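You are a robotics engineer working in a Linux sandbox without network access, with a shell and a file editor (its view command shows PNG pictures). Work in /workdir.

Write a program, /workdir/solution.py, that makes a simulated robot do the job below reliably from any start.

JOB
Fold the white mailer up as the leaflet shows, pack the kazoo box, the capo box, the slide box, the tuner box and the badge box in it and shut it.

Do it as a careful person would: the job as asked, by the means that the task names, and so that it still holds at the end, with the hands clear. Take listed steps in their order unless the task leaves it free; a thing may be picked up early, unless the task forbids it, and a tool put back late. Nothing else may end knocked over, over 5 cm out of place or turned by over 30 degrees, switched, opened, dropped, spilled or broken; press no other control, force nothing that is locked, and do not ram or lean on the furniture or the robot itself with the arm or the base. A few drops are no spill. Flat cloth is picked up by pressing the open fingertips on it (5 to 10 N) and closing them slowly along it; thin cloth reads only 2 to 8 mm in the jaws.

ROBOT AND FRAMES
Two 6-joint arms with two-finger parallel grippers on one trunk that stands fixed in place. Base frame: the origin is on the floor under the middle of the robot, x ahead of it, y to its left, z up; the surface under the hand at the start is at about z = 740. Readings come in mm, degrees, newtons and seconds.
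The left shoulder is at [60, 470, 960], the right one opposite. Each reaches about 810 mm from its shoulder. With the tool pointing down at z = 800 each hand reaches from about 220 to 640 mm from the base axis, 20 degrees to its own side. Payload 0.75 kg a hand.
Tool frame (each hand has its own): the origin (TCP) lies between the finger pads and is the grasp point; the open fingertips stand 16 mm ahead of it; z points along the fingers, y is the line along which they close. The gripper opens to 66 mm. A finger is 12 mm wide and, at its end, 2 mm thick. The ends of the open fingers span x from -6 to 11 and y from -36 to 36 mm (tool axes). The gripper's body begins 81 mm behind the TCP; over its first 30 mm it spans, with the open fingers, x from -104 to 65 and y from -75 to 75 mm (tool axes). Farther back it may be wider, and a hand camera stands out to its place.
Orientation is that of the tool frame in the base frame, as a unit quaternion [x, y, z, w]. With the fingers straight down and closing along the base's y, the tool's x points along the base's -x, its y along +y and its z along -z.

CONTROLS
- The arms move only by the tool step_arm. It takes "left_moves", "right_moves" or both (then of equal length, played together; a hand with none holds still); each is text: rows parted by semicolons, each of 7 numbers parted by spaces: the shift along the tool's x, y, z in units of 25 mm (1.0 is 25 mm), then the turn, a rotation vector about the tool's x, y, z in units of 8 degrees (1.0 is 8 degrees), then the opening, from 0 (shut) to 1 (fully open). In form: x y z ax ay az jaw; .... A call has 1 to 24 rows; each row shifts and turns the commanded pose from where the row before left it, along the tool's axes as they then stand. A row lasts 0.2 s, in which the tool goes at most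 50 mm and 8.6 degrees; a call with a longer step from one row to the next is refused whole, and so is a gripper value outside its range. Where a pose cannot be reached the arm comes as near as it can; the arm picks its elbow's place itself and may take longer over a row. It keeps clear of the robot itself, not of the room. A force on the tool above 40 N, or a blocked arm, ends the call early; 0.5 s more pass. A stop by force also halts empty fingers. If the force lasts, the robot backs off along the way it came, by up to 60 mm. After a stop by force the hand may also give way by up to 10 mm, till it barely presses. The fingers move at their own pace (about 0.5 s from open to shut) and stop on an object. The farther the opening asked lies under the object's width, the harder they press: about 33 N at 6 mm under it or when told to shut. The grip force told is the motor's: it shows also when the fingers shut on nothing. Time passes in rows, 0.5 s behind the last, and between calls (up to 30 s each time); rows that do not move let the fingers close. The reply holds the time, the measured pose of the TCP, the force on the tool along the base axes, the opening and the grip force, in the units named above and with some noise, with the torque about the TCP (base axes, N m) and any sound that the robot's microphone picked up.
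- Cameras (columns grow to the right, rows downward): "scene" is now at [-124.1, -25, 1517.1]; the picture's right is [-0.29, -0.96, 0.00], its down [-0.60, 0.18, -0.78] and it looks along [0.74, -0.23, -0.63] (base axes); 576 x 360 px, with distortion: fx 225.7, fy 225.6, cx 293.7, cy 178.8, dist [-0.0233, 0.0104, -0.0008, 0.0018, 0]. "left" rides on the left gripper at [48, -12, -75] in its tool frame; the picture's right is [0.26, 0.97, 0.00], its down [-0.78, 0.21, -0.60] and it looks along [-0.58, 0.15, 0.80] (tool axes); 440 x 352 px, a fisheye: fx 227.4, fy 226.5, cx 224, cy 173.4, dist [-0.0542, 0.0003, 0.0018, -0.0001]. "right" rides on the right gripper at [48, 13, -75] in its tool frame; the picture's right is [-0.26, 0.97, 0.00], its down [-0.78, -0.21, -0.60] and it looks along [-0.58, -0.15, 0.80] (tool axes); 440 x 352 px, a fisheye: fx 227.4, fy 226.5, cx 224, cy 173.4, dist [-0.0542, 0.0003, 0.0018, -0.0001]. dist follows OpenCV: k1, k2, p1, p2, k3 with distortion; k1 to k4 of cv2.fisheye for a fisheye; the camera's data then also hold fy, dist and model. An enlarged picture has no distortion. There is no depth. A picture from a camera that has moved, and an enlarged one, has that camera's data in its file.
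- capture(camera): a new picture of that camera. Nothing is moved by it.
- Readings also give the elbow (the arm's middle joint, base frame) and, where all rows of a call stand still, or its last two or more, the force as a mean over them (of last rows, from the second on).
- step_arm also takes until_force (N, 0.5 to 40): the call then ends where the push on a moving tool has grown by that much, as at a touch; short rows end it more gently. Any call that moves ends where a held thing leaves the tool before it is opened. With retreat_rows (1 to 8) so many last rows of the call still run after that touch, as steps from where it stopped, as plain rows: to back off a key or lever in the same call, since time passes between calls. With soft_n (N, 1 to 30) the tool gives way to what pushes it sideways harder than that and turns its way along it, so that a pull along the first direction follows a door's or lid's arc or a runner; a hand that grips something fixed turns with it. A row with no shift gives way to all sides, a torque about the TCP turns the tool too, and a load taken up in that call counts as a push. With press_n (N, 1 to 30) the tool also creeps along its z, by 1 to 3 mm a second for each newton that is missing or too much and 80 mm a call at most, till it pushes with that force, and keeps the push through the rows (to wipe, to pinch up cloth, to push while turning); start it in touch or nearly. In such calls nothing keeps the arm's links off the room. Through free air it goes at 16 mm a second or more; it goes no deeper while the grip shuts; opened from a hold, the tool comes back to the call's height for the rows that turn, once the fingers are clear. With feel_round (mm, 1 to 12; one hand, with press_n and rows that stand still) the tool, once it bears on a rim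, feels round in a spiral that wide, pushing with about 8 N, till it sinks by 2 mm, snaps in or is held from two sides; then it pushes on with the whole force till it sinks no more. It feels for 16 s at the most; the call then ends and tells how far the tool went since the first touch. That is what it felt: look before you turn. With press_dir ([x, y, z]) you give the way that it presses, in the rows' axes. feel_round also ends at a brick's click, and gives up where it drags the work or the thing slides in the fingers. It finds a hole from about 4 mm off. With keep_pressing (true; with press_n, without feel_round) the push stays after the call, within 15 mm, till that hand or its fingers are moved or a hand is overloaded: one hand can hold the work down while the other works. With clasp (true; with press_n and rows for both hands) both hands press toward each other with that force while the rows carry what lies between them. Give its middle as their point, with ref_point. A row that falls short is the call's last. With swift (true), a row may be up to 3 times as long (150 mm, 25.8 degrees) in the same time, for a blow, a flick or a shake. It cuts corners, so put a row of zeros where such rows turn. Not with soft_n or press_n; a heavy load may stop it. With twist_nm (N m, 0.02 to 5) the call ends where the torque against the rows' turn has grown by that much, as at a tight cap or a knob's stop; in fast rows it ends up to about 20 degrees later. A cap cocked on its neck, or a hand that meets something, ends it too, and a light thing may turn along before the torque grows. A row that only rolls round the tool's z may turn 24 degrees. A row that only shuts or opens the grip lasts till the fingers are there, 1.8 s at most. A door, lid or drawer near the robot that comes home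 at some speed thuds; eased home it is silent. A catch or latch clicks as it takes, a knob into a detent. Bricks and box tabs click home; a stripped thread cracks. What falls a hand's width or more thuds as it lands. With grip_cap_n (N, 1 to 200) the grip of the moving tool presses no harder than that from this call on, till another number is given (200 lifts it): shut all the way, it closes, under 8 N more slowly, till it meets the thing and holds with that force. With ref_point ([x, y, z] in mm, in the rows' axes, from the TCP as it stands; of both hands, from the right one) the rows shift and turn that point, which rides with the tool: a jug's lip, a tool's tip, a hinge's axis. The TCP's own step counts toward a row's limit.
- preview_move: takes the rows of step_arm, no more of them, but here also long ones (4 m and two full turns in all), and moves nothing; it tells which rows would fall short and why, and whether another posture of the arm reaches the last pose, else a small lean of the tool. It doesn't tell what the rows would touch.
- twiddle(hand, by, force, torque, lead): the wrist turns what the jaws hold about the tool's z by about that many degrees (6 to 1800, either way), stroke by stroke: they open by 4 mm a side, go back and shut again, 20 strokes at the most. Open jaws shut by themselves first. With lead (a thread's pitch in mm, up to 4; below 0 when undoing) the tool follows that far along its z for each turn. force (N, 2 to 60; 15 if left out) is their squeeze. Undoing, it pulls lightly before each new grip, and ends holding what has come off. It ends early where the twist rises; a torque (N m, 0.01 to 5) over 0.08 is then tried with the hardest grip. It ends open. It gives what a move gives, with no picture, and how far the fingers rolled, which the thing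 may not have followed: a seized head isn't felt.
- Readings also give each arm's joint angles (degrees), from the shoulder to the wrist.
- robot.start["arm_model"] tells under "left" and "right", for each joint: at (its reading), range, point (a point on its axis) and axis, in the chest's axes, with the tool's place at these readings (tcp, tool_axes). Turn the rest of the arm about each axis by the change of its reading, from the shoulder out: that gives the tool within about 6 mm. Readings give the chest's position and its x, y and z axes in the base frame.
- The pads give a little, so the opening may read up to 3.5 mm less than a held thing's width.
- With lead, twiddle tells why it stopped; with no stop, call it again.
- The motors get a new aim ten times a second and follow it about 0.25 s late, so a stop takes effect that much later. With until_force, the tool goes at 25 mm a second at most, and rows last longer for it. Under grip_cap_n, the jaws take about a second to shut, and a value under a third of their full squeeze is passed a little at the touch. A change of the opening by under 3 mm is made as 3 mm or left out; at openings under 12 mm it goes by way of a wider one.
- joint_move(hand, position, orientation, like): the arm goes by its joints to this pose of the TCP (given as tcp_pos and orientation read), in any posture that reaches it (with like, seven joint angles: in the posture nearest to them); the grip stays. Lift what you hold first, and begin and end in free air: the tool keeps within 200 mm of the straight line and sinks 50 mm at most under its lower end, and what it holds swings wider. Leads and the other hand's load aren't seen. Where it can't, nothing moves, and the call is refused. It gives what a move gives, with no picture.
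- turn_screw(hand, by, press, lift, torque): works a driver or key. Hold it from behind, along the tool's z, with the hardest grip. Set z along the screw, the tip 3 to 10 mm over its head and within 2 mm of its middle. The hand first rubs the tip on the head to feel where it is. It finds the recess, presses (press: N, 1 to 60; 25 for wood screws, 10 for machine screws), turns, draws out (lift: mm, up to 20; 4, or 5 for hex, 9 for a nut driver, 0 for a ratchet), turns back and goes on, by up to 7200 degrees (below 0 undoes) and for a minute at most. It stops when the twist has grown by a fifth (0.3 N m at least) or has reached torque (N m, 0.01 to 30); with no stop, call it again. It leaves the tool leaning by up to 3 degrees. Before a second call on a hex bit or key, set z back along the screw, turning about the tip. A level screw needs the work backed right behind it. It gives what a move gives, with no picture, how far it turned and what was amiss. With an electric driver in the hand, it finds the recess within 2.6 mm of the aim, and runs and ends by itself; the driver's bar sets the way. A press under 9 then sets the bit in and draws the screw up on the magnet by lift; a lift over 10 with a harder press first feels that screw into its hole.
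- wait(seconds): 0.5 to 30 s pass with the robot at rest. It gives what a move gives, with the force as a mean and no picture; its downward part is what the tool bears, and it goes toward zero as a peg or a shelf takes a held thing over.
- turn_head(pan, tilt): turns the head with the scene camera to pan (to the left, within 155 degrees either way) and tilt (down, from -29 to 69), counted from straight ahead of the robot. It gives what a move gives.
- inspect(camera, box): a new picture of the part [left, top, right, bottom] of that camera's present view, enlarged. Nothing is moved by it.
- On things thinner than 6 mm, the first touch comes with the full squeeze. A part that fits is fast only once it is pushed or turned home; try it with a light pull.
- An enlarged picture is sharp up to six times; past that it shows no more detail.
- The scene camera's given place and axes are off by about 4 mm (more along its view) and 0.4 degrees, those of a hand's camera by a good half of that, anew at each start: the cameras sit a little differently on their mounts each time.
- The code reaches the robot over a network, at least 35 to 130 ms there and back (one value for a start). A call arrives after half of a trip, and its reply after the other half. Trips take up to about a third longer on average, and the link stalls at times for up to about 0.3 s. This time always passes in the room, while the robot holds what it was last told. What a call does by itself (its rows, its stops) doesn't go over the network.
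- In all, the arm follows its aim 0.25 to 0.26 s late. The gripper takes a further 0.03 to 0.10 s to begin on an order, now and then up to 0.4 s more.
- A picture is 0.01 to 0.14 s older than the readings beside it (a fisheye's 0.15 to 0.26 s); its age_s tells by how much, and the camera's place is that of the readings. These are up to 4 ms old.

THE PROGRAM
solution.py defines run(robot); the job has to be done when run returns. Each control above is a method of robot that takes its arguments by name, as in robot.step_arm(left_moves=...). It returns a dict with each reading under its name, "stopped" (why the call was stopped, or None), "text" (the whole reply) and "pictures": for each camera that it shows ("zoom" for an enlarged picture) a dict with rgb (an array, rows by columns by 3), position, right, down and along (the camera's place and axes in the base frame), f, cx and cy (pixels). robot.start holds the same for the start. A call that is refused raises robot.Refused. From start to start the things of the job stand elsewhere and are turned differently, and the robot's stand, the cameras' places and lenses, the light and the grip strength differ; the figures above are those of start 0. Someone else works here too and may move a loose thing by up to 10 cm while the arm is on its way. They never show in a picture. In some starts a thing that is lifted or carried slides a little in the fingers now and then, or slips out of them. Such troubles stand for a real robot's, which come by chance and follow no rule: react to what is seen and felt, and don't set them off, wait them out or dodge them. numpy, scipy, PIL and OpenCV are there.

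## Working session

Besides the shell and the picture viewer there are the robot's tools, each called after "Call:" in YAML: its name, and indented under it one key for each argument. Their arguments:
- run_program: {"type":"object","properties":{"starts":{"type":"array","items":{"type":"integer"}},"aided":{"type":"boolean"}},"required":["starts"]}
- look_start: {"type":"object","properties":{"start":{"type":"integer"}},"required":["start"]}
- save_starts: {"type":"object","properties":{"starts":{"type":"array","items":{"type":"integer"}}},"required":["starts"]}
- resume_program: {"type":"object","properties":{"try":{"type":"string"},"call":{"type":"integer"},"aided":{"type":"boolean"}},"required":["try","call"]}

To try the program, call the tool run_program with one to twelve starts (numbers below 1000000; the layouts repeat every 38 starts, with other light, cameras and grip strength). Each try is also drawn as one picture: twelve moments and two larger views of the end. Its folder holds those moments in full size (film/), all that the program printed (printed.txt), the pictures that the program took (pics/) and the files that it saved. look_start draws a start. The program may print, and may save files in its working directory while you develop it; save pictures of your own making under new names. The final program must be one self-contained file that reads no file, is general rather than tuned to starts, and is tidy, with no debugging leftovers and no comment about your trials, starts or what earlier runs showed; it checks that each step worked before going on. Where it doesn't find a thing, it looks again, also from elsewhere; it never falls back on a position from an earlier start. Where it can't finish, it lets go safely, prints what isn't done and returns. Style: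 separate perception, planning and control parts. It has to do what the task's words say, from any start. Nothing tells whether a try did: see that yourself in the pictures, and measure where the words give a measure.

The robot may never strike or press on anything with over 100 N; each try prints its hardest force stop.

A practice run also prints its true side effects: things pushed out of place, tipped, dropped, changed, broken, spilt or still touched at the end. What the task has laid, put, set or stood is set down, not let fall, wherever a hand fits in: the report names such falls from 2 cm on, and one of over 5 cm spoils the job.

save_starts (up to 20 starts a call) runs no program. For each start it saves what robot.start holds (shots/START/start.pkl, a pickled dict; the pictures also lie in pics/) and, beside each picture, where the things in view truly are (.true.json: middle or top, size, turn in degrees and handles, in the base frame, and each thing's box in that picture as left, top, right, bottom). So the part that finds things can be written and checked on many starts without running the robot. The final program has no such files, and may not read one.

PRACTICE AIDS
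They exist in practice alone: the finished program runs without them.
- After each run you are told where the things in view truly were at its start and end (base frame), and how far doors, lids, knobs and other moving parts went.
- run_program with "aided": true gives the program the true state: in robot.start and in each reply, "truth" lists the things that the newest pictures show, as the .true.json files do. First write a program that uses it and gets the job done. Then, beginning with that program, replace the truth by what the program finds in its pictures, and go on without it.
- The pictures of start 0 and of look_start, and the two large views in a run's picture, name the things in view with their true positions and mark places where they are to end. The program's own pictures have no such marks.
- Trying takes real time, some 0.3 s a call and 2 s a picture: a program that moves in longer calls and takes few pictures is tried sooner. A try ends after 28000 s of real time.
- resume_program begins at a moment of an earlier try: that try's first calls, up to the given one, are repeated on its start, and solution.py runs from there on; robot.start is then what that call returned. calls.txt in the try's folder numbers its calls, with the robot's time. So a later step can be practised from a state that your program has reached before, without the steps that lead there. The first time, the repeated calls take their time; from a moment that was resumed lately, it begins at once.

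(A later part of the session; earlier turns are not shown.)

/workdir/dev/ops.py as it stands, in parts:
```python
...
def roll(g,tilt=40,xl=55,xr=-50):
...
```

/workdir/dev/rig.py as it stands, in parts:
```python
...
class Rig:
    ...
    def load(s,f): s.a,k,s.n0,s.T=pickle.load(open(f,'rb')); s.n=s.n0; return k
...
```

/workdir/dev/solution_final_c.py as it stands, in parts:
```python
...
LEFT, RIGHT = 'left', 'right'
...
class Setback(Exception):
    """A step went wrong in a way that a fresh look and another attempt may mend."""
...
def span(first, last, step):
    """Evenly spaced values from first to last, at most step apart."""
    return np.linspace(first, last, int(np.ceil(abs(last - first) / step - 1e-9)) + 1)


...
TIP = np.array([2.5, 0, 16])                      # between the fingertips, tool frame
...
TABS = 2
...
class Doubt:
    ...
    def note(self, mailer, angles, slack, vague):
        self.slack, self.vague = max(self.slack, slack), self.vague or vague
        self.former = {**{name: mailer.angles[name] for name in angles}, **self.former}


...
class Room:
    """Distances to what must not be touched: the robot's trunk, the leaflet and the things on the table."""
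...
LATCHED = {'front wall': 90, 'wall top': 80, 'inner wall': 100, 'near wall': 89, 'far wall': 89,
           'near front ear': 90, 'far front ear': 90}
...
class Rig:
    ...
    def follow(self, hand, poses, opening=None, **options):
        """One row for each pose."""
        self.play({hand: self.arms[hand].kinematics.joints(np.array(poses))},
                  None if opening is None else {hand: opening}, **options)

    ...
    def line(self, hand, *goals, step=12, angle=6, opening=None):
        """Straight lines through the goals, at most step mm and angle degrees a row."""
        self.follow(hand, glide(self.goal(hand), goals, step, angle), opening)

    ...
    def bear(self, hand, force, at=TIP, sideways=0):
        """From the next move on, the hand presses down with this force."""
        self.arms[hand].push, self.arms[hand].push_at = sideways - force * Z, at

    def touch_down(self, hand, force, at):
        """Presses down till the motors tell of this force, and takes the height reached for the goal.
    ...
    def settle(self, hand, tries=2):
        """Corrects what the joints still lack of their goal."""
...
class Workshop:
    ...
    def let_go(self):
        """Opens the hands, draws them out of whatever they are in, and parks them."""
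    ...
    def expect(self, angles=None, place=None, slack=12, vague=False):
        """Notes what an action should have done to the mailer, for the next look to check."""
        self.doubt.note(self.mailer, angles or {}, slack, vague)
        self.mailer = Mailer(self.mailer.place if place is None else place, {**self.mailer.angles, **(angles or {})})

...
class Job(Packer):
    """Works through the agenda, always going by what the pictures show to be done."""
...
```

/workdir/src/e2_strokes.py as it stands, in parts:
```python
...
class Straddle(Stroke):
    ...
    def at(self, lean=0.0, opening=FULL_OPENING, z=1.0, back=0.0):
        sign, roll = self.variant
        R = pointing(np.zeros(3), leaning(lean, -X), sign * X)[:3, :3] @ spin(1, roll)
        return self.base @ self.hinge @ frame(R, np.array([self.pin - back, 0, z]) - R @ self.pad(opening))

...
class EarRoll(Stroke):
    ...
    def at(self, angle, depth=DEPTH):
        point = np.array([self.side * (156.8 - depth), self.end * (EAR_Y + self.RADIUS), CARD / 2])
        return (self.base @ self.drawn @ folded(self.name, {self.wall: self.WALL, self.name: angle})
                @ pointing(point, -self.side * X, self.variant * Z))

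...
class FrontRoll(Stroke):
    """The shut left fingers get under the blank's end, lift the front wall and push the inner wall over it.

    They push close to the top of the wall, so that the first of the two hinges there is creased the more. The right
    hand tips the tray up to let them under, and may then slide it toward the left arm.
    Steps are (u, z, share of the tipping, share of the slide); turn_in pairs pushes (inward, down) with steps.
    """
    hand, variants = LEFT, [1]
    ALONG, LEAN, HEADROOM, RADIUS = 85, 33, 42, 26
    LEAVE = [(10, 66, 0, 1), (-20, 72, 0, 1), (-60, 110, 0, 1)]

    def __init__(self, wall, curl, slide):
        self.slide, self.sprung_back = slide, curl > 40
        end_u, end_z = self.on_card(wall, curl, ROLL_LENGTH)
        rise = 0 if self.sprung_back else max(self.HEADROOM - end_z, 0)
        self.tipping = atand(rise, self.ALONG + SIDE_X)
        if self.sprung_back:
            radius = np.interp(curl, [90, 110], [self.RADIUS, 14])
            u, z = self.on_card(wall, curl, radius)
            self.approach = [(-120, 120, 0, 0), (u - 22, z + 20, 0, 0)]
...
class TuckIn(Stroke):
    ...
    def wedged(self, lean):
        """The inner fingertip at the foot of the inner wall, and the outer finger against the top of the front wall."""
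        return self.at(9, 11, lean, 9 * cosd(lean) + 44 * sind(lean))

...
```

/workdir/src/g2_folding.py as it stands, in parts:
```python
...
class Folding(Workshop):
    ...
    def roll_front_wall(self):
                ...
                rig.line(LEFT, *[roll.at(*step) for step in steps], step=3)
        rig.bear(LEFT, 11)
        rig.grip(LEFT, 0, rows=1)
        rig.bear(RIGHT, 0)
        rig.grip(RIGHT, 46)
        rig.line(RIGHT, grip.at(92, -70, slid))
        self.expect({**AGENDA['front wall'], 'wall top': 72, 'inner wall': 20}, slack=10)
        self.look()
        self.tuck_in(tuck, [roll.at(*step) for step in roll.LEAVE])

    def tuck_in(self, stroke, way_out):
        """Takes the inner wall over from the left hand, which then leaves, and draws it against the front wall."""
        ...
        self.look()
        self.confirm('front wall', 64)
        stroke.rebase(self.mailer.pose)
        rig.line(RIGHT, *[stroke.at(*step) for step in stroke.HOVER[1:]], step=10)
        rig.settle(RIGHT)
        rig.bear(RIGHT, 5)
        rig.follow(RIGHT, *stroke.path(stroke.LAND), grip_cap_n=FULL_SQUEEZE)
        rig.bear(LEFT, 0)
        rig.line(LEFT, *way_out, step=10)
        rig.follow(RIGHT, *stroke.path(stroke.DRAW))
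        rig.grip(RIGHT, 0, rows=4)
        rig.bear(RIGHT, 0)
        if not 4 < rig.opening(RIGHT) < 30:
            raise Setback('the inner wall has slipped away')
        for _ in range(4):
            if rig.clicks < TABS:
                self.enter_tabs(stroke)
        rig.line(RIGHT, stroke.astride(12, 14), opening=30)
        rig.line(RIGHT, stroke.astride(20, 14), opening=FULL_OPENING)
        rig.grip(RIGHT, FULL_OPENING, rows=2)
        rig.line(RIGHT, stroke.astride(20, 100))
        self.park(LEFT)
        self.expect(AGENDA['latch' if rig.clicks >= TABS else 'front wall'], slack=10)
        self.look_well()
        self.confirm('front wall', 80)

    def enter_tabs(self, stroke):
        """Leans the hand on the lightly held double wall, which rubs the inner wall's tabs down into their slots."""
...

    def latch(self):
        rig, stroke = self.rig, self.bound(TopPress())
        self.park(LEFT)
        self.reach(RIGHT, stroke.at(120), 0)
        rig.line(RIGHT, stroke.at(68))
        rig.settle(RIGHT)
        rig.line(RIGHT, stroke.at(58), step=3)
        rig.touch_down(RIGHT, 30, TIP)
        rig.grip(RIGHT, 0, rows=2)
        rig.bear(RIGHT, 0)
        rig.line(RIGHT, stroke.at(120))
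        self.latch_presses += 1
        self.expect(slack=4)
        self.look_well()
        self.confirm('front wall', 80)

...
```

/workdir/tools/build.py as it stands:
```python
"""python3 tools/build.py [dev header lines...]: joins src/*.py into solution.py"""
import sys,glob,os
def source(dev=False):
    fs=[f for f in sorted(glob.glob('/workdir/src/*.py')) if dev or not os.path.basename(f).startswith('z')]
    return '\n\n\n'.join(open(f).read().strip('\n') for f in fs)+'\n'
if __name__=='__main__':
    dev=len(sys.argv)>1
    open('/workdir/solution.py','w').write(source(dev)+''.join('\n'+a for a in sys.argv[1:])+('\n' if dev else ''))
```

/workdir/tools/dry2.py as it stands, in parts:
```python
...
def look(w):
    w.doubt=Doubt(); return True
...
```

```bash
cd /workdir; awk '/roll_front_wall/{f=1} f' runs/132_start158/notes.txt | cut -c1-200 | head -90; ls runs | tail -12; ls runs/135*/
```

```text
roll_front_wall @486 t=831
  look 490 (374,-263,186.3)  
  look 503 (379,-265,185.2) FW=82 wt=7 iw=4 nw=80 nfe=88 ffe=88 unclear ERR [ 6.1 -0.7 -0.7] {'bw': -5, 'nfe': -11, 'ffe': -13}
  look 511 (383,-271,185.2) FW=90 wt=42 iw=10 nw=92 nfe=90 ffe=96 unclear ERR [ 1.6  0.8 -0. ] {'wt': 6, 'bw': -4}
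tuck_in @513 t=882
  look 515 (383,-271,185.1) fw=80 unclear ERR [1.  0.5 0.2] {'wt': 5}
  look 553 (378,-290,183.3) FW=52 wt=33 iw=71 nw=84 nfe=83 fw=85 ffe=84 ERR [ 1.4 -0.3  0.1] {'nfe': -11}
SETBACK the front wall stands at 51 degrees only
let_go @554 t=962
  look 556 (378,-290,183.2)  ERR [ 1.5 -0.1  0.1] {'l': 4}
move_mailer [ 365.  -259.5  184. ] @557 t=970
  look 559 (378,-290,183.2)  
  look 571 (365,-259,184.1)  
roll_front_wall @572 t=990
  look 576 (365,-259,184.1)  ERR [1.3 0.6 0. ] {'nfe': -10}
  look 589 (369,-258,184.1) FW=74 wt=41 iw=77 nw=88 nfe=88 ffe=88 unclear ERR [-1.1  0.2 -0. ] {'wt': -4, 'nfe': -16}
  look 596 (370,-257,184.4) iw=82 nw=90 unclear ERR [ 0.3  0.3 -0. ] {'FW': -9}
tuck_in @598 t=1030
  look 600 (370,-257,184.4) fw=90 unclear ERR [ 0.3  0.2 -0. ] {'FW': -8}
  look 636 (370,-275,182.1) FW=52 wt=33 iw=72 nw=84 nfe=83 fw=85 ffe=84 ERR [-0.1 -0.1  0.2] {'nfe': -11}
SETBACK the front wall stands at 52 degrees only
let_go @637 t=1107
  look 639 (370,-275,182.2)  
move_mailer [ 368. -294.  184.] @640 t=1114
  look 642 (370,-275,182.1)  
  look 653 (372,-294,183.7)  
move_mailer [ 368.  -304.5  184. ] @654 t=1133
  look 663 (370,-305,183.9)  
roll_front_wall @664 t=1147
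  look 669 (370,-305,184.2)  ERR [ 0.4  0.2 -0.1] {'nfe': -10}
  look 680 (369,-261,183.5) FW=77 wt=39 iw=77 nw=89 nfe=89 ffe=88 unclear ERR [-0.6 -0.2  0.1] {'nfe': -16}
  look 687 (370,-259,184.3) iw=85 unclear ERR [ 0.9 -0.   0.1] {'FW': -7}
tuck_in @689 t=1186
  look 691 (370,-259,184.2) iw=87 fw=89 unclear ERR [0.7 0.1 0.1] {'FW': -7}
  look 728 (371,-277,182.1) FW=52 wt=33 iw=72 nw=84 nfe=83 fw=85 ffe=84 ERR [-0.2  0.1  0.1] {'wt': -5}
SETBACK the front wall stands at 52 degrees only
let_go @729 t=1268
  look 731 (371,-277,182.1)  
move_mailer [ 368.  -175.5  184. ] @732 t=1276
  look 734 (371,-277,182.1)  ERR [-0.2 -0.   0.1] {'wt': -4}
  look 746 (369,-175,184.0)  ERR [ 0.4  0.7 -0. ] {'wt': -4}
roll_front_wall @747 t=1298
  look 761 (372,-141,182.9) FW=91 wt=50 iw=68 nw=89 nfe=93 ffe=94 unclear ERR [ 0.9  0.7 -0.2] {'nfe': -19}
  look 768 (373,-136,183.1) FW=88 wt=53 iw=70 nw=87 nfe=89 ffe=90 unclear ERR [0.4 0.  0. ] {'wt': -6, 'ffe': -11}
tuck_in @770 t=1331
  look 772 (372,-136,183.2)  unclear 
  look 810 (371,-153,181.0) FW=52 wt=34 iw=72 nw=84 nfe=83 ffe=84 unclear 
  look 813 (371,-153,181.0)  unclear 
SETBACK the front wall stands at 50 degrees only
let_go @821 t=1424
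  look 822 (371,-153,181.0)  
move_mailer [ 371. -216.  182.] @823 t=1424
  look 826 (371,-153,180.9)  ERR [1.2 0.3 0.1] {'nfe': -10}
  look 838 (373,-215,182.0)  ERR [0.7 0.  0.1] {'nfe': -10}
roll_front_wall @839 t=1455
  look 855 (377,-129,180.4) FW=78 wt=38 nw=88 nfe=89 ffe=88 ERR [ 0.9  0.5 -0. ] {'nfe': -16}
  look 862 (376,-123,179.8) FW=80 iw=86 unclear ERR [ 2.1 -4.   0.9] {'ffe': -17}
tuck_in @864 t=1501
  look 866 (378,-107,177.7) fw=88 unclear ERR [0.6 0.8 0.1] {'ffe': -15}
SETBACK the right arm cannot follow the path
let_go @867 t=1509
  look 872 (378,-110,178.3) FW=53 wt=34 iw=73 nw=85 nfe=84 fw=85 ffe=84 
move_mailer [ 368. -129.  182.] @880 t=1527
  look 882 (378,-110,178.3)  
  look 892 (371,-127,182.1) FW=51 
roll_front_wall @893 t=1555
STOP call 907 stopped in row 9 (left hand): the force on the tool passed its limit at 40 N (the readings are from after the 
SETBACK stopped in row 9 (left hand): the force on the tool passed its limit at 40 N (the readings
let_go @909 t=1592
  look 916 (377,-133,180.1) iw=60 
move_mailer [ 368. -129.  182.] @917 t=1611
  look 919 (377,-133,180.2)  
  look 927 (371,-128,182.0)  
roll_front_wall @928 t=1638
  look 941 (376,-129,181.6) FW=74 wt=40 iw=79 nw=88 nfe=88 ffe=88 ERR [-1.4  1.1  0.3] {'wt': -21, 'nfe': -13, 'ffe': -15}
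  look 948 (376,-129,181.5) iw=82 unclear ERR [0.6 0.9 0. ] {'ffe': -27}
tuck_in @950 t=1679
  look 952 (376,-129,181.4) fw=90 unclear ERR [0.5 0.9 0. ] {'ffe': -29}
  look 990 (377,-147,179.5) FW=52 wt=33 iw=73 nw=84 nfe=83 fw=85 ffe=84 unclear ERR [ 0.3  0.8 -0. ] {'wt': -5}
  look 993 (377,-147,179.4)  unclear 
SETBACK the front wall stands at 55 degrees only
let_go @1001 t=1769
  look 1002 (377,-147,179.4)  
move_mailer [ 368.  -175.5  184. ] @1003 t=1769
  look 1005 (377,-147,179.5)  
  look 1015 (371,-175,184.5)  
roll_front_wall @1016 t=1798
  look 1030 (371,-136,183.2) FW=74 wt=38 iw=80 nw=89 nfe=88 ffe=88 ERR [-1.1  0.5  0.2] {'wt': -8, 'nfe': -11}
  look 1037 (371,-129,184.0) FW=71 iw=82 unclear ERR [ 0.8 -0.9  0.5] {'ffe': -16} tilt 1
tuck_in @1039 t=1834
131_start130
131_start131
131_start132
131_start138
131_start173
132_start120
132_start127
132_start158
132_start44
133_start158
134_start158
135_start158
calls.txt
film
film.png
notes.txt
pics
printed.txt
solution.py
```

```bash
cd /workdir; for r in 133 134 135; do echo == $r; tail -5 runs/${r}_start158/solution.py | cut -c1-200; cut -c1-170 runs/${r}_start158/notes.txt | head -60; done
```

```text
== 133

resumed('132_start158',486)
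only(1)
watch_turn()
watch('tuck_in','front wall',FRONT+['near wall','far wall','near front ear','far front ear'],rows=6,top=80)
resumed 132_start158 486
roll_front_wall @486 t=831
  look 490 (374,-263,186.3) nw=83 nfe=76 nbe=75 fw=86 ffe=75 fbe=73 
    L 497 -1 0 -0 81 86 t12 [-113.    7.] [-8.  4.]
    L 499 -1 0 -0 81 86 t12 [-112.    6.] [0. 4.]
    L 501 -1 0 -0 81 86 t12 [-112.    7.] [ 9. -6.]
    L 503 12 8 7 81 86 t0 [-103.    4.] [-17.   6.]
    L 506 81 5 4 81 86 t0 [-16.  75.] [-20.   1.]
  look 507 (378,-268,184.7) FW=81 wt=5 iw=4 nw=81 nfe=88 ffe=87 unclear ERR [ 5.9  0.3 -0.8] {'l': 4, 'nfe': -11, 'ffe': -13}
    L 511 91 38 12 92 86 t0 [16. 73.] [-26.   4.]
    L 513 91 44 15 92 86 t0 [18. 70.] [-29.  15.]
    L 515 91 47 14 92 86 t0 [19. 69.] [-20.  12.]
  look 518 (382,-266,185.6) FW=91 wt=51 iw=11 nw=91 nfe=92 fw=81 ffe=98 unclear ERR [ 1.6  0.8 -0. ] {'ffe': -10}
tuck_in @520 t=888
  look 524 (382,-266,185.7) nfe=90 unclear ERR [1.2 0.4 0. ] {'ffe': -10}
    529 90 53 11 91 81 90 98 t0  in 36,78 out -27,82 l3 d62 g0 F-2,3
    531 90 53 11 91 82 90 98 t0  in 38,76 out -25,79 l3 d62 g0 F-7,-1
    533 90 53 11 91 82 90 98 t0  in 38,76 out -25,79 l3 d62 g0 F-5,-3
    535 86 94 14 90 90 89 89 t0  in 37,47 out -16,49 l3 d52 g0 F-2,7
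    537 88 97 31 90 90 90 90 t0  in 35,33 out -5,33 l1 d38 g0 F4,8
    539 88 97 49 90 90 90 90 t0  in 30,22 out -3,22 l-0 d32 g0 F2,0
    542 88 96 48 90 90 90 90 t0  in 30,23 out -3,22 l-1 d32 g2 F-1,0
    547 89 95 66 90 90 90 90 t0  in 20,18 out -2,18 l0 d21 g31 F10,14
    549 89 94 68 90 90 90 90 t0  in 20,18 out -2,18 l-0 d21 g30 F11,16
    551 89 93 69 90 90 90 90 t0  in 19,19 out -2,19 l-0 d21 g29 F9,15
    553 89 93 60 90 90 90 90 t0  in 27,15 out -3,15 l0 d30 g1 F-7,-4
    555 89 94 61 90 90 90 90 t0  in 28,13 out -3,13 l0 d30 g1 F6,6
    557 89 94 61 90 90 90 90 t0  in 28,12 out -3,12 l0 d30 g2 F-3,6
    559 89 95 61 90 90 90 90 t0  in 28,12 out -3,12 l-0 d30 g2 F-1,5
    561 90 70 110 88 88 90 90 t0  in 8,11 out -2,11 l-0 d8 g29 F-4,6
    563 90 77 103 89 89 90 90 t0  in 8,10 out -2,11 l4 d9 g9 F-6,-4
heard 564 click, click
    565 90 80 100 89 89 90 90 t2  in 8,14 out -7,18 l16 d15 g10 F-4,-0
    567 90 80 100 89 89 90 90 t3  in 8,16 out -9,22 l20 d18 g8 F-2,-2
    569 90 80 99 89 89 90 90 t0  in 28,12 out -3,12 l-0 d30 g0 F6,2
    571 90 80 99 89 89 90 90 t0  in 54,13 out -12,13 l-0 d66 g0 F-6,-4
    573 90 80 99 89 89 90 90 t0  in 55,14 out -12,13 l-0 d66 g0 F-5,-4
    575 90 80 99 89 89 90 90 t0  in 55,77 out -11,77 l-0 d66 g0 F1,-6
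  look 583 (383,-265,185.0) wt=80 iw=99 nw=89 fw=89 ffe=90 
let_go @584 t=955
end 585 cpu 22
== 134
    Job.open_steps = lambda w: [todo[0].get('name', 'near wing')] if todo else []

resumed('132_start158',486)
only(1)
watch('tuck_in','front wall',FRONT+['near wall','far wall','near front ear','far front ear'],rows=24,top=80)
resumed 132_start158 486
roll_front_wall @486 t=831
  look 490 (374,-263,186.3) nw=83 nfe=76 nbe=75 fw=86 ffe=75 fbe=73 
  look 502 (378,-267,184.5) FW=81 wt=6 iw=4 nw=81 nfe=88 ffe=87 unclear ERR [ 5.7 -1.2 -0.5] {'bw': -6, 'ffe': -13}
  look 510 (382,-265,185.4) FW=90 wt=50 iw=12 nw=92 nfe=90 ffe=98 unclear ERR [ 3.2 -0.8 -0.1] {'wt': 5, 'bw': -5, 'ffe': -11}
tuck_in @512 t=886
  look 514 (382,-266,185.3) fw=81 unclear ERR [2.9 0.1 0.1] {'ffe': -11}
    517 90 52 11 91 81 90 98 t0  in 36,78 out -27,81 l3 d62 g0 F-2,4
    519 90 53 12 88 81 90 98 t0  in 37,76 out -26,79 l3 d62 g0 F-7,-2
    521 90 53 11 88 81 90 98 t0  in 37,76 out -26,80 l3 d62 g0 F-3,-4
    523 88 97 42 90 90 90 90 t0  in 30,28 out -4,28 l0 d33 g1 F2,1
    526 89 97 46 90 90 90 90 t0  in 30,26 out -3,26 l-0 d32 g2 F-4,8
    529 89 94 67 90 90 90 90 t0  in 20,17 out -2,17 l-0 d21 g28 F11,18
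    531 89 93 69 90 90 90 90 t0  in 20,17 out -2,17 l-0 d21 g28 F9,16
    533 89 94 60 90 90 90 90 t0  in 29,14 out -3,14 l-0 d30 g1 F-4,-4
    535 89 94 61 90 90 90 90 t0  in 28,12 out -3,12 l-0 d30 g1 F7,6
    537 89 95 61 90 90 90 90 t0  in 28,11 out -3,11 l0 d30 g1 F0,7
    539 89 95 61 90 90 90 90 t0  in 28,10 out -3,10 l-0 d30 g2 F1,6
    541 89 82 85 89 89 90 90 t0  in 19,10 out -2,10 l0 d20 g26 F-7,10
    543 90 77 90 89 89 91 91 t1  in 18,11 out -10,21 l20 d29 g10 F-4,-0
    545 88 81 75 88 88 90 90 t0  in 27,12 out -4,12 l0 d29 g2 F5,3
    547 88 82 76 88 88 90 90 t0  in 27,10 out -3,10 l-0 d29 g1 F3,5
    549 88 82 76 88 88 90 90 t0  in 28,10 out -2,10 l-0 d29 g0 F-5,-2
    551 88 82 76 88 88 90 90 t0  in 27,10 out -3,10 l-0 d29 g1 F-5,-5
    553 90 70 110 88 88 90 90 t0  in 7,11 out -2,11 l0 d8 g34 F-2,0
heard 554 click, click
    555 90 80 101 89 89 90 90 t3  in 8,14 out -9,21 l20 d18 g7 F-3,-2
    557 90 80 100 89 89 90 90 t0  in 28,12 out -3,12 l-0 d30 g0 F6,1
    559 90 80 100 89 89 90 90 t0  in 55,12 out -12,12 l-0 d66 g0 F-6,-3
    561 90 80 100 89 89 90 90 t0  in 55,12 out -12,12 l-0 d66 g0 F-6,-4
  look 566 (384,-265,185.2) wt=80 iw=100 nw=89 fw=89 ffe=90 
let_go @567 t=954
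end 568 cpu 24
== 135
        F = DEV['offset'] @ lying([*m['centre'][:2], m['yaw']]) @ hinge_frame('front wall')
        for h in SIDE: print(h, [apply(inverse(F) @ w.rig.pose(h), fingertip(s, w.rig.opening(h))).round() for s in (1, -1)], w.rig.opening(h), robot.start[h + '_finger_force'], (F[:3, :3].T @ robot.s
    global _run; _run = go

peek('132_start158',486)
end 4 cpu 1
```

```bash
cd /workdir; python3 tools/build.py "resumed('132_start158',572)" "only(1)" "watch('tuck_in','front wall',FRONT+['near wall','far wall'],rows=24,top=80)"; sed -n 1,18p src/zz_exp.py | cut -c1-220; grep -n "AGENDA\b" -A14 src/e3_stations.py | head -60
```

```text
def trace(method, hinge, rows=24, truth=()):
    """log the right hand's state after every step_arm inside a method"""
    f = getattr(Job, method)
    def g(w, *a, **k):
        call = Rig.call; Rig.ROWS_PER_CALL = rows
        def c(rig, name, **kw):
            r = call(rig, name, **kw)
            if name == 'step_arm':
                F = w.mailer.pose @ hinge_frame(hinge or a[0]); P = inverse(F) @ rig.pose(RIGHT); d = rig.opening(RIGHT)
                t = sorted([apply(P, fingertip(s, d))[[0, 2]] for s in (1, -1)], key=lambda p: -p[0]); x = ''
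                if truth and t[0][1] < 45:
                    call(rig, 'capture', camera='right'); T = DEV['truth']; x = ' '.join('%.0f' % T[truth_name(n)]['now'] for n in truth) + ' tilt %.0f' % T['white mailer']['tilt']
                if t[0][1] < 45: note('    %d lean %.1f in %s out %s d %.1f g %.0f F %s %s' % (DEV['n'], atand(-P[0, 2], -P[2, 2]), t[0], t[1], d, r['right_finger_force'], np.round(F[:3, :3].T @ r['right_contact_force'])
            return r
        Rig.call = c
        try: return f(w, *a, **k)
        finally: Rig.call = call; Rig.ROWS_PER_CALL = 24
    setattr(Job, method, g)
100:AGENDA = {
101-    'near wall': {'near wall': 86}, 'far wall': {'far wall': 86},
102-    'far front ear': {'far front ear': 75}, 'far back ear': {'far back ear': 75},
103-    'near front ear': {'near front ear': 75}, 'near back ear': {'near back ear': 75},
104-    'front wall': {**LATCHED, 'wall top': 72, 'inner wall': 108},
105-    'latch': LATCHED,
106-    'far wing': {'far wing': 90}, 'near wing': {'near wing': 90}, 'flap': {'flap': 70},
107-    'back wall': {'back wall': 30, 'flap': 66, 'near back ear': 90, 'far back ear': 90},
108-    'packing': {},
109-    'lid': {'back wall': 89, 'lid': 92, 'flap': 88}}
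110-LID_PARTS = ('far wing', 'near wing', 'flap')
111-# Steps of one stage may be taken in any order.
112:STAGE = {step: stage for step in AGENDA for stage in ('near wall', 'far wall', 'ear', 'wing') if step.endswith(stage)}
113-STAGE['far wall'] = 'near wall'
114-
115-
116-@dataclass
117-class Move:
118-    worth: float
119-    leeway: float
120-    place: np.ndarray
121-    stroke: Stroke
122-
123-
124-class StationPlanner:
125-    """Chooses places for the mailer that suit a step, and as many of the following steps as may be."""
126-    PLACES = grid(span(290, 560, 15), span(-510, -90, 15), span(154, 214, 6))
--
149:        for name in list(AGENDA)[list(AGENDA).index(step):]:
150-            if name != step:
151-                if name not in self.tables:
152-                    self.tables[name] = self.leeway(name, self.PLACES, angles)
153-                still = np.minimum(still, np.clip(self.tables[name] / self.GOOD, 0, 1))
154-                count = count + still
155:            angles.update(AGENDA[name])
156-        return count
157-
158-    @staticmethod
159-    def routes(room, mailer, goal, stopovers):
160-        """The freest ways to the goal, straight or by one of the stopovers, each with what it lacks of room."""
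161-        detours = apart(stopovers, mailer.place) + apart(stopovers, goal)
162-        middles = np.vstack([(mailer.place + goal) / 2, stopovers[np.argsort(detours)[:360:3]]])
163-        there, onward = np.linspace(mailer.place, middles, 6, axis=1), np.linspace(middles, goal, 6, axis=1)
164-        ways = np.concatenate([there, onward[:, 1:]], 1)
165-        leeway = card_leeway(room, ways.reshape(-1, 3), mailer.angles).reshape(len(ways), -1)
166-        lack = np.minimum(leeway.min(1) - min(leeway[0, 0] - 1.5, leeway[0, -1] - 1, 1), 0)
167-        return [(ways[i], lack[i]) for i in np.argsort(-lack, kind='stable')[:12]]
168-
169-    def mover(self, room, mailer, route):
```

Call:
resume_program:
  try: "132_start158"
  call: 572
  aided: true

```text
start 158: the program ran to its end; ended at 1121 s after 98 calls; force stops 0; side effects: none; picture: runs/136_start158/film.png
truly, at the start (base frame, mm): white mailer middle [302.0, -416.0, 741.0], turned 156.0 degrees; kazoo box middle [217.0, 66.0, 760.0], turned 102.0 degrees; white mailer inside top [301.0, -418.0, 743.0], turned 156.0 degrees; capo box middle [289.0, 77.0, 759.0], turned 95.0 degrees; slide box middle [361.0, 88.0, 761.0], turned 104.0 degrees; tuner box middle [444.0, 56.0, 760.0], turned 96.0 degrees; badge box middle [430.0, 143.0, 758.0], turned 103.0 degrees; mailer leaflet middle [619.0, -315.0, 873.0], turned -74.0 degrees; white mailer left front ear middle [471.0, -363.0, 741.0], turned to -0.0 degrees (shut 90.0, open 0.0); order board middle [333.0, 84.0, 744.0], turned 99.0 degrees; white mailer wall top middle [362.0, -281.0, 741.0], turned to -0.0 degrees (shut 90.0, open 0.0); white mailer front wall middle [350.0, -308.0, 741.0], turned to -0.0 degrees (shut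 90.0, open 0.0); white mailer inner wall middle [374.0, -254.0, 741.0], turned to 0.0 degrees (shut 90.0, open 0.0); white mailer left side middle [423.0, -471.0, 741.0], turned to 0.0 degrees (shut 90.0, open 0.0); white mailer right front ear middle [228.0, -255.0, 741.0], turned to -0.0 degrees (shut 90.0, open 0.0); white mailer left back ear middle [375.0, -578.0, 741.0], turned to 0.0 degrees (shut 90.0, open 0.0)
truly, at the end (base frame, mm): white mailer middle [374.0, -277.0, 742.0], turned -178.0 degrees; kazoo box middle [217.0, 66.0, 760.0], turned 102.0 degrees; white mailer inside top [374.0, -279.0, 743.0], turned -178.0 degrees; capo box middle [289.0, 77.0, 759.0], turned 95.0 degrees; slide box middle [361.0, 88.0, 761.0], turned 104.0 degrees; tuner box middle [444.0, 56.0, 760.0], turned 96.0 degrees; badge box middle [430.0, 143.0, 758.0], turned 103.0 degrees; white mailer right lid wing middle [259.0, -516.0, 742.0], turned to 0.4 degrees (shut 90.0, open 0.0); white mailer lid middle [382.0, -509.0, 741.0], turned to 0.0 degrees (shut 90.0, open 0.0); white mailer right back ear middle [297.0, -376.0, 771.0], turned to 74.7 degrees (shut 90.0, open 0.0); white mailer lid flap middle [385.0, -617.0, 742.0], turned to 0.0 degrees (shut 90.0, open 0.0); white mailer back wall middle [378.0, -396.0, 742.0], turned to -0.0 degrees (shut 90.0, open 0.0); white mailer left back ear middle [458.0, -372.0, 770.0], turned to 72.6 degrees (shut 90.0, open 0.0); white mailer left lid wing middle [505.0, -508.0, 742.0], turned to 1.1 degrees (shut 90.0, open 0.0); white mailer right side middle [265.0, -281.0, 768.0], turned to 84.5 degrees (shut 90.0, open 0.0); white mailer left side middle [483.0, -274.0, 768.0], turned to 85.1 degrees (shut 90.0, open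 0.0)
truly, parts that move: white mailer left front ear turns from 90 (shut) to 0 (open) degrees: -0 at the start, -0 to -0 on the way, -0 at the end; white mailer wall top turns from 90 (shut) to 0 (open) degrees: -0 at the start, -0 to 60.5 on the way, 33.4 at the end; white mailer front wall turns from 90 (shut) to 0 (open) degrees: -0 at the start, -0 to 90.5 on the way, 51.9 at the end; white mailer inner wall turns from 90 (shut) to 0 (open) degrees: 0 at the start, 0 to 122 on the way, 72 at the end; white mailer left side turns from 90 (shut) to 0 (open) degrees: 0 at the start, 0 to 89.9 on the way, 85.1 at the end; white mailer right front ear turns from 90 (shut) to 0 (open) degrees: -0 at the start, -0 to 90 on the way, 83.1 at the end; white mailer left back ear turns from 90 (shut) to 0 (open) degrees: 0 at the start, 0 to 72.9 on the way, 72.6 at the end; white mailer right side turns from 90 (shut) to 0 (open) degrees: 86.9 at the start, 84.4 to 92 on the way, 84.5 at the end
Setback: the front wall stands at 50 degrees only.
Stopping: too many attempts. Not done: front wall, latch, far wing, near wing, flap, back wall, packing the kazoo box and the capo box and the slide box and the tuner box and the badge box, lid.
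```

```bash
cd /workdir; cut -c1-170 runs/136_start158/notes.txt
```

```text
resumed 132_start158 572
roll_front_wall @572 t=991
  look 576 (365,-259,184.2) FW=51 wt=33 iw=71 nw=84 nfe=83 nbe=75 fw=85 ffe=83 fbe=73 ERR [ 1.3  0.6 -0.2] {'nfe': -10}
  look 589 (369,-259,183.9) FW=74 wt=42 iw=77 nw=88 nfe=89 fw=88 unclear ERR [-0.7  0.6  0. ] {'wt': -4, 'nfe': -16}
  look 596 (370,-257,184.4) iw=82 unclear 
tuck_in @598 t=1033
  look 600 (370,-257,184.1)  unclear 
    604 75 40 82 90 90 t0  in 37,77 out -26,80 l3 d62 g0 F-1,3
    606 75 40 82 90 90 t0  in 37,75 out -26,78 l3 d62 g0 F-6,-2
    608 75 40 82 90 90 t0  in 37,77 out -26,81 l3 d62 g0 F-4,-3
    610 80 14 111 90 90 t0  in 27,45 out -11,46 l2 d37 g16 F10,25
    613 90 58 122 89 89 t1  in 7,12 out -2,12 l0 d8 g32 F-0,-1
    616 90 58 121 89 89 t1  in 7,12 out -2,12 l0 d8 g32 F-7,-1
    618 90 58 121 89 89 t1  in 8,12 out -2,12 l0 d8 g32 F-6,-0
    620 88 46 109 89 89 t1  in 29,14 out -3,14 l0 d30 g2 F-7,-5
    622 88 46 109 89 89 t0  in 29,11 out -3,11 l0 d30 g1 F5,5
    624 90 58 121 89 89 t0  in 8,10 out -1,10 l0 d8 g22 F5,2
    626 90 60 119 89 89 t3  in 8,16 out -9,22 l20 d18 g8 F-4,-1
    628 88 45 108 88 88 t0  in 29,16 out -2,17 l0 d30 g2 F5,2
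    630 88 47 108 88 88 t0  in 29,12 out -2,12 l-0 d30 g0 F6,4
    632 88 47 108 88 88 t0  in 29,12 out -2,12 l0 d30 g1 F-4,-3
    634 88 47 108 88 88 t0  in 28,12 out -3,12 l0 d30 g1 F-7,-3
    636 90 58 121 89 89 t1  in 7,12 out -2,12 l0 d8 g26 F-5,-0
    638 90 60 119 89 89 t2  in 8,15 out -10,22 l20 d18 g9 F-6,-1
    640 88 47 107 88 88 t0  in 29,14 out -3,14 l0 d30 g2 F5,3
    642 89 47 109 88 88 t0  in 29,11 out -2,11 l-0 d30 g0 F8,4
    644 90 58 121 88 88 t1  in 7,10 out -2,10 l-0 d8 g27 F2,2
    646 90 60 119 88 88 t3  in 8,15 out -9,22 l20 d18 g9 F-4,-2
    648 88 47 107 88 88 t0  in 27,15 out -4,15 l0 d30 g2 F5,4
    650 89 48 109 88 88 t0  in 29,11 out -2,11 l-0 d30 g0 F5,4
    652 89 48 108 88 88 t0  in 29,11 out -2,11 l-0 d30 g1 F5,4
    654 90 59 121 88 88 t0  in 8,10 out -1,10 l0 d8 g20 F2,2
    656 90 60 119 88 88 t3  in 9,15 out -9,21 l20 d18 g11 F-5,-1
    658 89 48 109 88 88 t0  in 26,14 out -3,14 l0 d29 g1 F6,2
    660 58 33 72 85 86 t0  in 40,13 out -27,13 l-0 d66 g0 F-7,-4
    662 58 33 72 85 85 t0  in 39,14 out -27,14 l-0 d66 g0 F-6,-4
  look 667 (369,-274,181.9) FW=52 wt=33 iw=72 nw=84 nfe=83 fw=85 ERR [ 0.6 -0.6  0.2] {'nfe': -9}
SETBACK the front wall stands at 50 degrees only
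let_go @669 t=1113
end 670 cpu 18
```

```bash
cd /workdir; cp -r src dev/src_final_c; python3 - <<'E'
import re
p='src/g2_folding.py'; s=open(p).read()
s=s.replace("""        self.tuck_in(tuck, [roll.at(*step) for step in roll.LEAVE])

    def tuck_in(self, stroke, way_out):""","""        self.tuck_in(tuck, roll)

    def tuck_in(self, stroke, roll):""")
s=s.replace("""        rig.line(LEFT, *way_out, step=10)
""","""        rig.line(LEFT, *[roll.at(*step) for step in roll.LEAVE], step=10)
""")
s=s.replace("""        for _ in range(4):
            if rig.clicks < TABS:
                self.enter_tabs(stroke)
""","""        for _ in range(3):
            if rig.clicks < TABS:
                self.enter_tabs(stroke)
        if rig.clicks < TABS:
            self.press_wall_top(stroke, roll)
""")
s=s.replace("""    def latch(self):""","""    def press_wall_top(self, stroke, roll):
        \"\"\"Where the top of the wall has stayed steep, the left fingertips press it down while the tabs are entered.\"\"\"
        rig = self.rig
        rig.follow(RIGHT, [stroke.wedged(lean) for lean in span(20, 0, 4)])
        self.expect({**LATCHED, 'wall top': 60, 'inner wall': 120}, slack=8)
        self.look()
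        roll.base = self.mailer.pose
        rig.line(LEFT, roll.at(-20, 85, 0, 0), step=10)
        for u in roll.PRESSES:
            rig.line(LEFT, roll.at(u, 72, 0, 0), step=8)
            rig.settle(LEFT)
            rig.line(LEFT, roll.at(u, 59, 0, 0), step=3)
            rig.touch_down(LEFT, 25, TIP)
            if rig.clicks < TABS:
                self.enter_tabs(stroke)
            rig.bear(LEFT, 0)
            rig.line(LEFT, roll.at(u, 72, 0, 0), step=8)
            if rig.clicks >= TABS:
                break
        rig.line(LEFT, roll.at(-20, 85, 0, 0), roll.at(-60, 110, 0, 0), step=10)

    def latch(self):""")
open(p,'w').write(s)
p='src/e2_strokes.py'; s=open(p).read()
s=s.replace("""    LEAVE = [(10, 66, 0, 1), (-20, 72, 0, 1), (-60, 110, 0, 1)]
""","""    LEAVE = [(10, 66, 0, 1), (-20, 72, 0, 1), (-60, 110, 0, 1)]
    PRESSES = (8, 12, 4)
""")
open(p,'w').write(s)
E
python3 tools/build.py "resumed('132_start158',572)" "only(1)" "watch('press_wall_top','front wall',FRONT+['near wall','far wall'],rows=24,top=80,hands=(RIGHT,LEFT))"
```

```text
(no output)
```

Call:
resume_program:
  try: "132_start158"
  call: 572
  aided: true

```text
start 158: the program ran to its end; ended at 1071 s after 41 calls; force stops 1, the hardest at 40 N; side effects: none; picture: runs/137_start158/film.png
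truly, at the start (base frame, mm): white mailer middle [302.0, -416.0, 741.0], turned 156.0 degrees; kazoo box middle [217.0, 66.0, 760.0], turned 102.0 degrees; white mailer inside top [301.0, -418.0, 743.0], turned 156.0 degrees; capo box middle [289.0, 77.0, 759.0], turned 95.0 degrees; slide box middle [361.0, 88.0, 761.0], turned 104.0 degrees; tuner box middle [444.0, 56.0, 760.0], turned 96.0 degrees; badge box middle [430.0, 143.0, 758.0], turned 103.0 degrees; mailer leaflet middle [619.0, -315.0, 873.0], turned -74.0 degrees; white mailer left front ear middle [471.0, -363.0, 741.0], turned to -0.0 degrees (shut 90.0, open 0.0); order board middle [333.0, 84.0, 744.0], turned 99.0 degrees; white mailer wall top middle [362.0, -281.0, 741.0], turned to -0.0 degrees (shut 90.0, open 0.0); white mailer front wall middle [350.0, -308.0, 741.0], turned to -0.0 degrees (shut 90.0, open 0.0); white mailer inner wall middle [374.0, -254.0, 741.0], turned to 0.0 degrees (shut 90.0, open 0.0); white mailer left side middle [423.0, -471.0, 741.0], turned to 0.0 degrees (shut 90.0, open 0.0); white mailer right front ear middle [228.0, -255.0, 741.0], turned to -0.0 degrees (shut 90.0, open 0.0); white mailer left back ear middle [375.0, -578.0, 741.0], turned to 0.0 degrees (shut 90.0, open 0.0)
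truly, at the end (base frame, mm): white mailer middle [380.0, -255.0, 741.0], turned -177.0 degrees; kazoo box middle [217.0, 66.0, 760.0], turned 102.0 degrees; white mailer inside top [380.0, -257.0, 743.0], turned -177.0 degrees; capo box middle [289.0, 77.0, 759.0], turned 95.0 degrees; slide box middle [361.0, 88.0, 761.0], turned 104.0 degrees; tuner box middle [444.0, 56.0, 760.0], turned 96.0 degrees; badge box middle [430.0, 143.0, 758.0], turned 103.0 degrees; white mailer right lid wing middle [269.0, -495.0, 742.0], turned to 0.4 degrees (shut 90.0, open 0.0); white mailer lid flap middle [397.0, -594.0, 742.0], turned to 0.0 degrees (shut 90.0, open 0.0); white mailer lid middle [391.0, -486.0, 741.0], turned to -0.0 degrees (shut 90.0, open 0.0); white mailer right back ear middle [304.0, -355.0, 771.0], turned to 74.9 degrees (shut 90.0, open 0.0); white mailer back wall middle [386.0, -373.0, 741.0], turned to -0.0 degrees (shut 90.0, open 0.0); white mailer left back ear middle [466.0, -348.0, 770.0], turned to 72.7 degrees (shut 90.0, open 0.0); white mailer left lid wing middle [514.0, -483.0, 742.0], turned to 1.2 degrees (shut 90.0, open 0.0); white mailer right side middle [271.0, -260.0, 768.0], turned to 84.6 degrees (shut 90.0, open 0.0)
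truly, parts that move: white mailer left front ear turns from 90 (shut) to 0 (open) degrees: -0 at the start, -0 to 89 on the way, 83.6 at the end; white mailer wall top turns from 90 (shut) to 0 (open) degrees: -0 at the start, -0 to 41.4 on the way, 31.7 at the end; white mailer front wall turns from 90 (shut) to 0 (open) degrees: -0 at the start, -0 to 79.9 on the way, 51.6 at the end; white mailer inner wall turns from 90 (shut) to 0 (open) degrees: 0 at the start, 0 to 106 on the way, 71.3 at the end; white mailer left side turns from 90 (shut) to 0 (open) degrees: 0 at the start, 0 to 89.8 on the way, 85.2 at the end; white mailer right front ear turns from 90 (shut) to 0 (open) degrees: -0 at the start, -0 to 89.2 on the way, 83.1 at the end; white mailer left back ear turns from 90 (shut) to 0 (open) degrees: 0 at the start, 0 to 72.8 on the way, 72.7 at the end; white mailer back wall turns from 90 (shut) to 0 (open) degrees: -0.2 at the start, -0.3 to 0.1 on the way, -0 at the end
STOP call 607 stopped in row 6 (right hand): the force on the tool passed its limit at 40 N (the readings are from after the
Setback: stopped in row 6 (right hand): the force on the tool passed its limit at 40 N (the reading.
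Stopping: too many attempts. Not done: front wall, latch, far wing, near wing, flap, back wall, packing the kazoo box and the capo box and the slide box and the tuner box and the badge box, lid.
```

```bash
cd /workdir; cut -c1-190 runs/137_start158/notes.txt
```

```text
resumed 132_start158 572
roll_front_wall @572 t=991
  look 576 (365,-259,184.1) FW=51 wt=33 iw=71 nw=84 nfe=83 nbe=75 fw=85 ffe=83 fbe=73 ERR [1.2 0.6 0. ] {'nfe': -10}
  look 589 (368,-258,184.4) FW=73 wt=41 iw=77 nw=89 nfe=88 ffe=88 unclear ERR [-1.9  0.3  0. ] {'wt': -5, 'nfe': -16}
  look 596 (369,-257,184.8) iw=81 unclear 
tuck_in @598 t=1032
  look 600 (369,-257,184.7) fw=90 unclear 
STOP call 607 stopped in row 6 (right hand): the force on the tool passed its limit at 40 N (the readings are from after the
SETBACK stopped in row 6 (right hand): the force on the tool passed its limit at 40 N (the reading
let_go @608 t=1056
end 613 cpu 12
```

```bash
cd /workdir; python3 - <<'E'
p='src/g2_folding.py'; s=open(p).read()
s=s.replace("""            raise Setback('the inner wall has slipped away')
        for _ in range(3):""","""            raise Setback('the inner wall has slipped away')
        self.fasten_wall(stroke, roll)

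    def fasten_wall(self, stroke, roll):
        rig = self.rig
        for _ in range(3):""")
open(p,'w').write(s)
E
cat >> src/zz_exp.py <<'E'
def mark(method):
    """checkpoint at the entry of a method, with its arguments"""
    f = getattr(Job, method)
    def g(w, *a):
        state = {k: v for k, v in w.__dict__.items() if k not in ('rig', 'room', 'planner', 'survey', 'scene')}
        pickle.dump((DEV['n'], state, w.rig.arms, w.rig.clicks, {k: DEV.get(k) for k in ('truth', 'when', 'offset', 'first')}, a, w.survey, w.scene), open(f'mark_{method}.pkl', 'wb'))
        note('mark', method, DEV['n'], 't=%.1f' % w.rig.reply['t']); return f(w, *a)
    setattr(Job, method, g)
def from_mark(folder, method):
    def go(robot):
        w = Job(robot); n, state, arms, clicks, dev, a, w.survey, w.scene = pickle.load(open(f'/workdir/runs/{folder}/mark_{method}.pkl', 'rb'))
        w.__dict__.update(state); w.rig.arms = arms; w.rig.clicks = clicks; DEV.update(dev); DEV['n'] = n; w.room = Room(w.survey)
        try: getattr(w, method)(*a)
        except Setback as e: say('SETBACK', e)
        say('clicks', w.rig.clicks); w.let_go()
    global _run; _run = go
E
python3 tools/build.py "resumed('132_start158',572)" "only(1)" "mark('fasten_wall')" "watch('tuck_in','front wall',FRONT+['near wall','far wall'],rows=24,top=80,hands=(RIGHT,LEFT))"
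```

```text
(no output)
```

Call:
resume_program:
  try: "132_start158"
  call: 572
  aided: true

```text
start 158: the program ran to its end; ended at 1160 s after 157 calls; force stops 0; side effects: none; picture: runs/138_start158/film.png
truly, at the start (base frame, mm): white mailer middle [302.0, -416.0, 741.0], turned 156.0 degrees; kazoo box middle [217.0, 66.0, 760.0], turned 102.0 degrees; white mailer inside top [301.0, -418.0, 743.0], turned 156.0 degrees; capo box middle [289.0, 77.0, 759.0], turned 95.0 degrees; slide box middle [361.0, 88.0, 761.0], turned 104.0 degrees; tuner box middle [444.0, 56.0, 760.0], turned 96.0 degrees; badge box middle [430.0, 143.0, 758.0], turned 103.0 degrees; mailer leaflet middle [619.0, -315.0, 873.0], turned -74.0 degrees; white mailer left front ear middle [471.0, -363.0, 741.0], turned to -0.0 degrees (shut 90.0, open 0.0); order board middle [333.0, 84.0, 744.0], turned 99.0 degrees; white mailer wall top middle [362.0, -281.0, 741.0], turned to -0.0 degrees (shut 90.0, open 0.0); white mailer front wall middle [350.0, -308.0, 741.0], turned to -0.0 degrees (shut 90.0, open 0.0); white mailer inner wall middle [374.0, -254.0, 741.0], turned to 0.0 degrees (shut 90.0, open 0.0); white mailer left side middle [423.0, -471.0, 741.0], turned to 0.0 degrees (shut 90.0, open 0.0); white mailer right front ear middle [228.0, -255.0, 741.0], turned to -0.0 degrees (shut 90.0, open 0.0); white mailer left back ear middle [375.0, -578.0, 741.0], turned to 0.0 degrees (shut 90.0, open 0.0)
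truly, at the end (base frame, mm): white mailer middle [373.0, -257.0, 741.0], turned -178.0 degrees; kazoo box middle [217.0, 66.0, 760.0], turned 102.0 degrees; white mailer inside top [373.0, -259.0, 743.0], turned -178.0 degrees; capo box middle [289.0, 77.0, 759.0], turned 95.0 degrees; slide box middle [361.0, 88.0, 761.0], turned 104.0 degrees; tuner box middle [444.0, 56.0, 760.0], turned 96.0 degrees; badge box middle [430.0, 143.0, 758.0], turned 103.0 degrees; white mailer right lid wing middle [260.0, -497.0, 742.0], turned to 0.4 degrees (shut 90.0, open 0.0); white mailer lid middle [382.0, -488.0, 741.0], turned to 0.0 degrees (shut 90.0, open 0.0); white mailer lid flap middle [386.0, -597.0, 742.0], turned to 0.1 degrees (shut 90.0, open 0.0); white mailer right back ear middle [298.0, -356.0, 769.0], turned to 74.6 degrees (shut 90.0, open 0.0); white mailer back wall middle [378.0, -375.0, 741.0], turned to -0.0 degrees (shut 90.0, open 0.0); white mailer left back ear middle [456.0, -351.0, 769.0], turned to 72.6 degrees (shut 90.0, open 0.0); white mailer left lid wing middle [505.0, -487.0, 742.0], turned to 1.1 degrees (shut 90.0, open 0.0); white mailer right side middle [266.0, -261.0, 768.0], turned to 88.8 degrees (shut 90.0, open 0.0)
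truly, parts that move: white mailer left front ear turns from 90 (shut) to 0 (open) degrees: -0 at the start, -0 to 90 on the way, 89.6 at the end; white mailer wall top turns from 90 (shut) to 0 (open) degrees: -0 at the start, -0 to 80.2 on the way, 78.8 at the end; white mailer front wall turns from 90 (shut) to 0 (open) degrees: -0 at the start, -0 to 90.5 on the way, 89.6 at the end; white mailer inner wall turns from 90 (shut) to 0 (open) degrees: 0 at the start, 0 to 122.1 on the way, 100.2 at the end; white mailer left side turns from 90 (shut) to 0 (open) degrees: 0 at the start, 0 to 89.9 on the way, 88.8 at the end; white mailer right front ear turns from 90 (shut) to 0 (open) degrees: -0 at the start, -0 to 90 on the way, 89.6 at the end; white mailer left back ear turns from 90 (shut) to 0 (open) degrees: 0 at the start, 0 to 72.8 on the way, 72.6 at the end; white mailer back wall turns from 90 (shut) to 0 (open) degrees: -0.2 at the start, -1.4 to 3.4 on the way, -0 at the end
Stopping: too many attempts. Not done: front wall, latch, far wing, near wing, flap, back wall, packing the kazoo box and the capo box and the slide box and the tuner box and the badge box, lid.
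```

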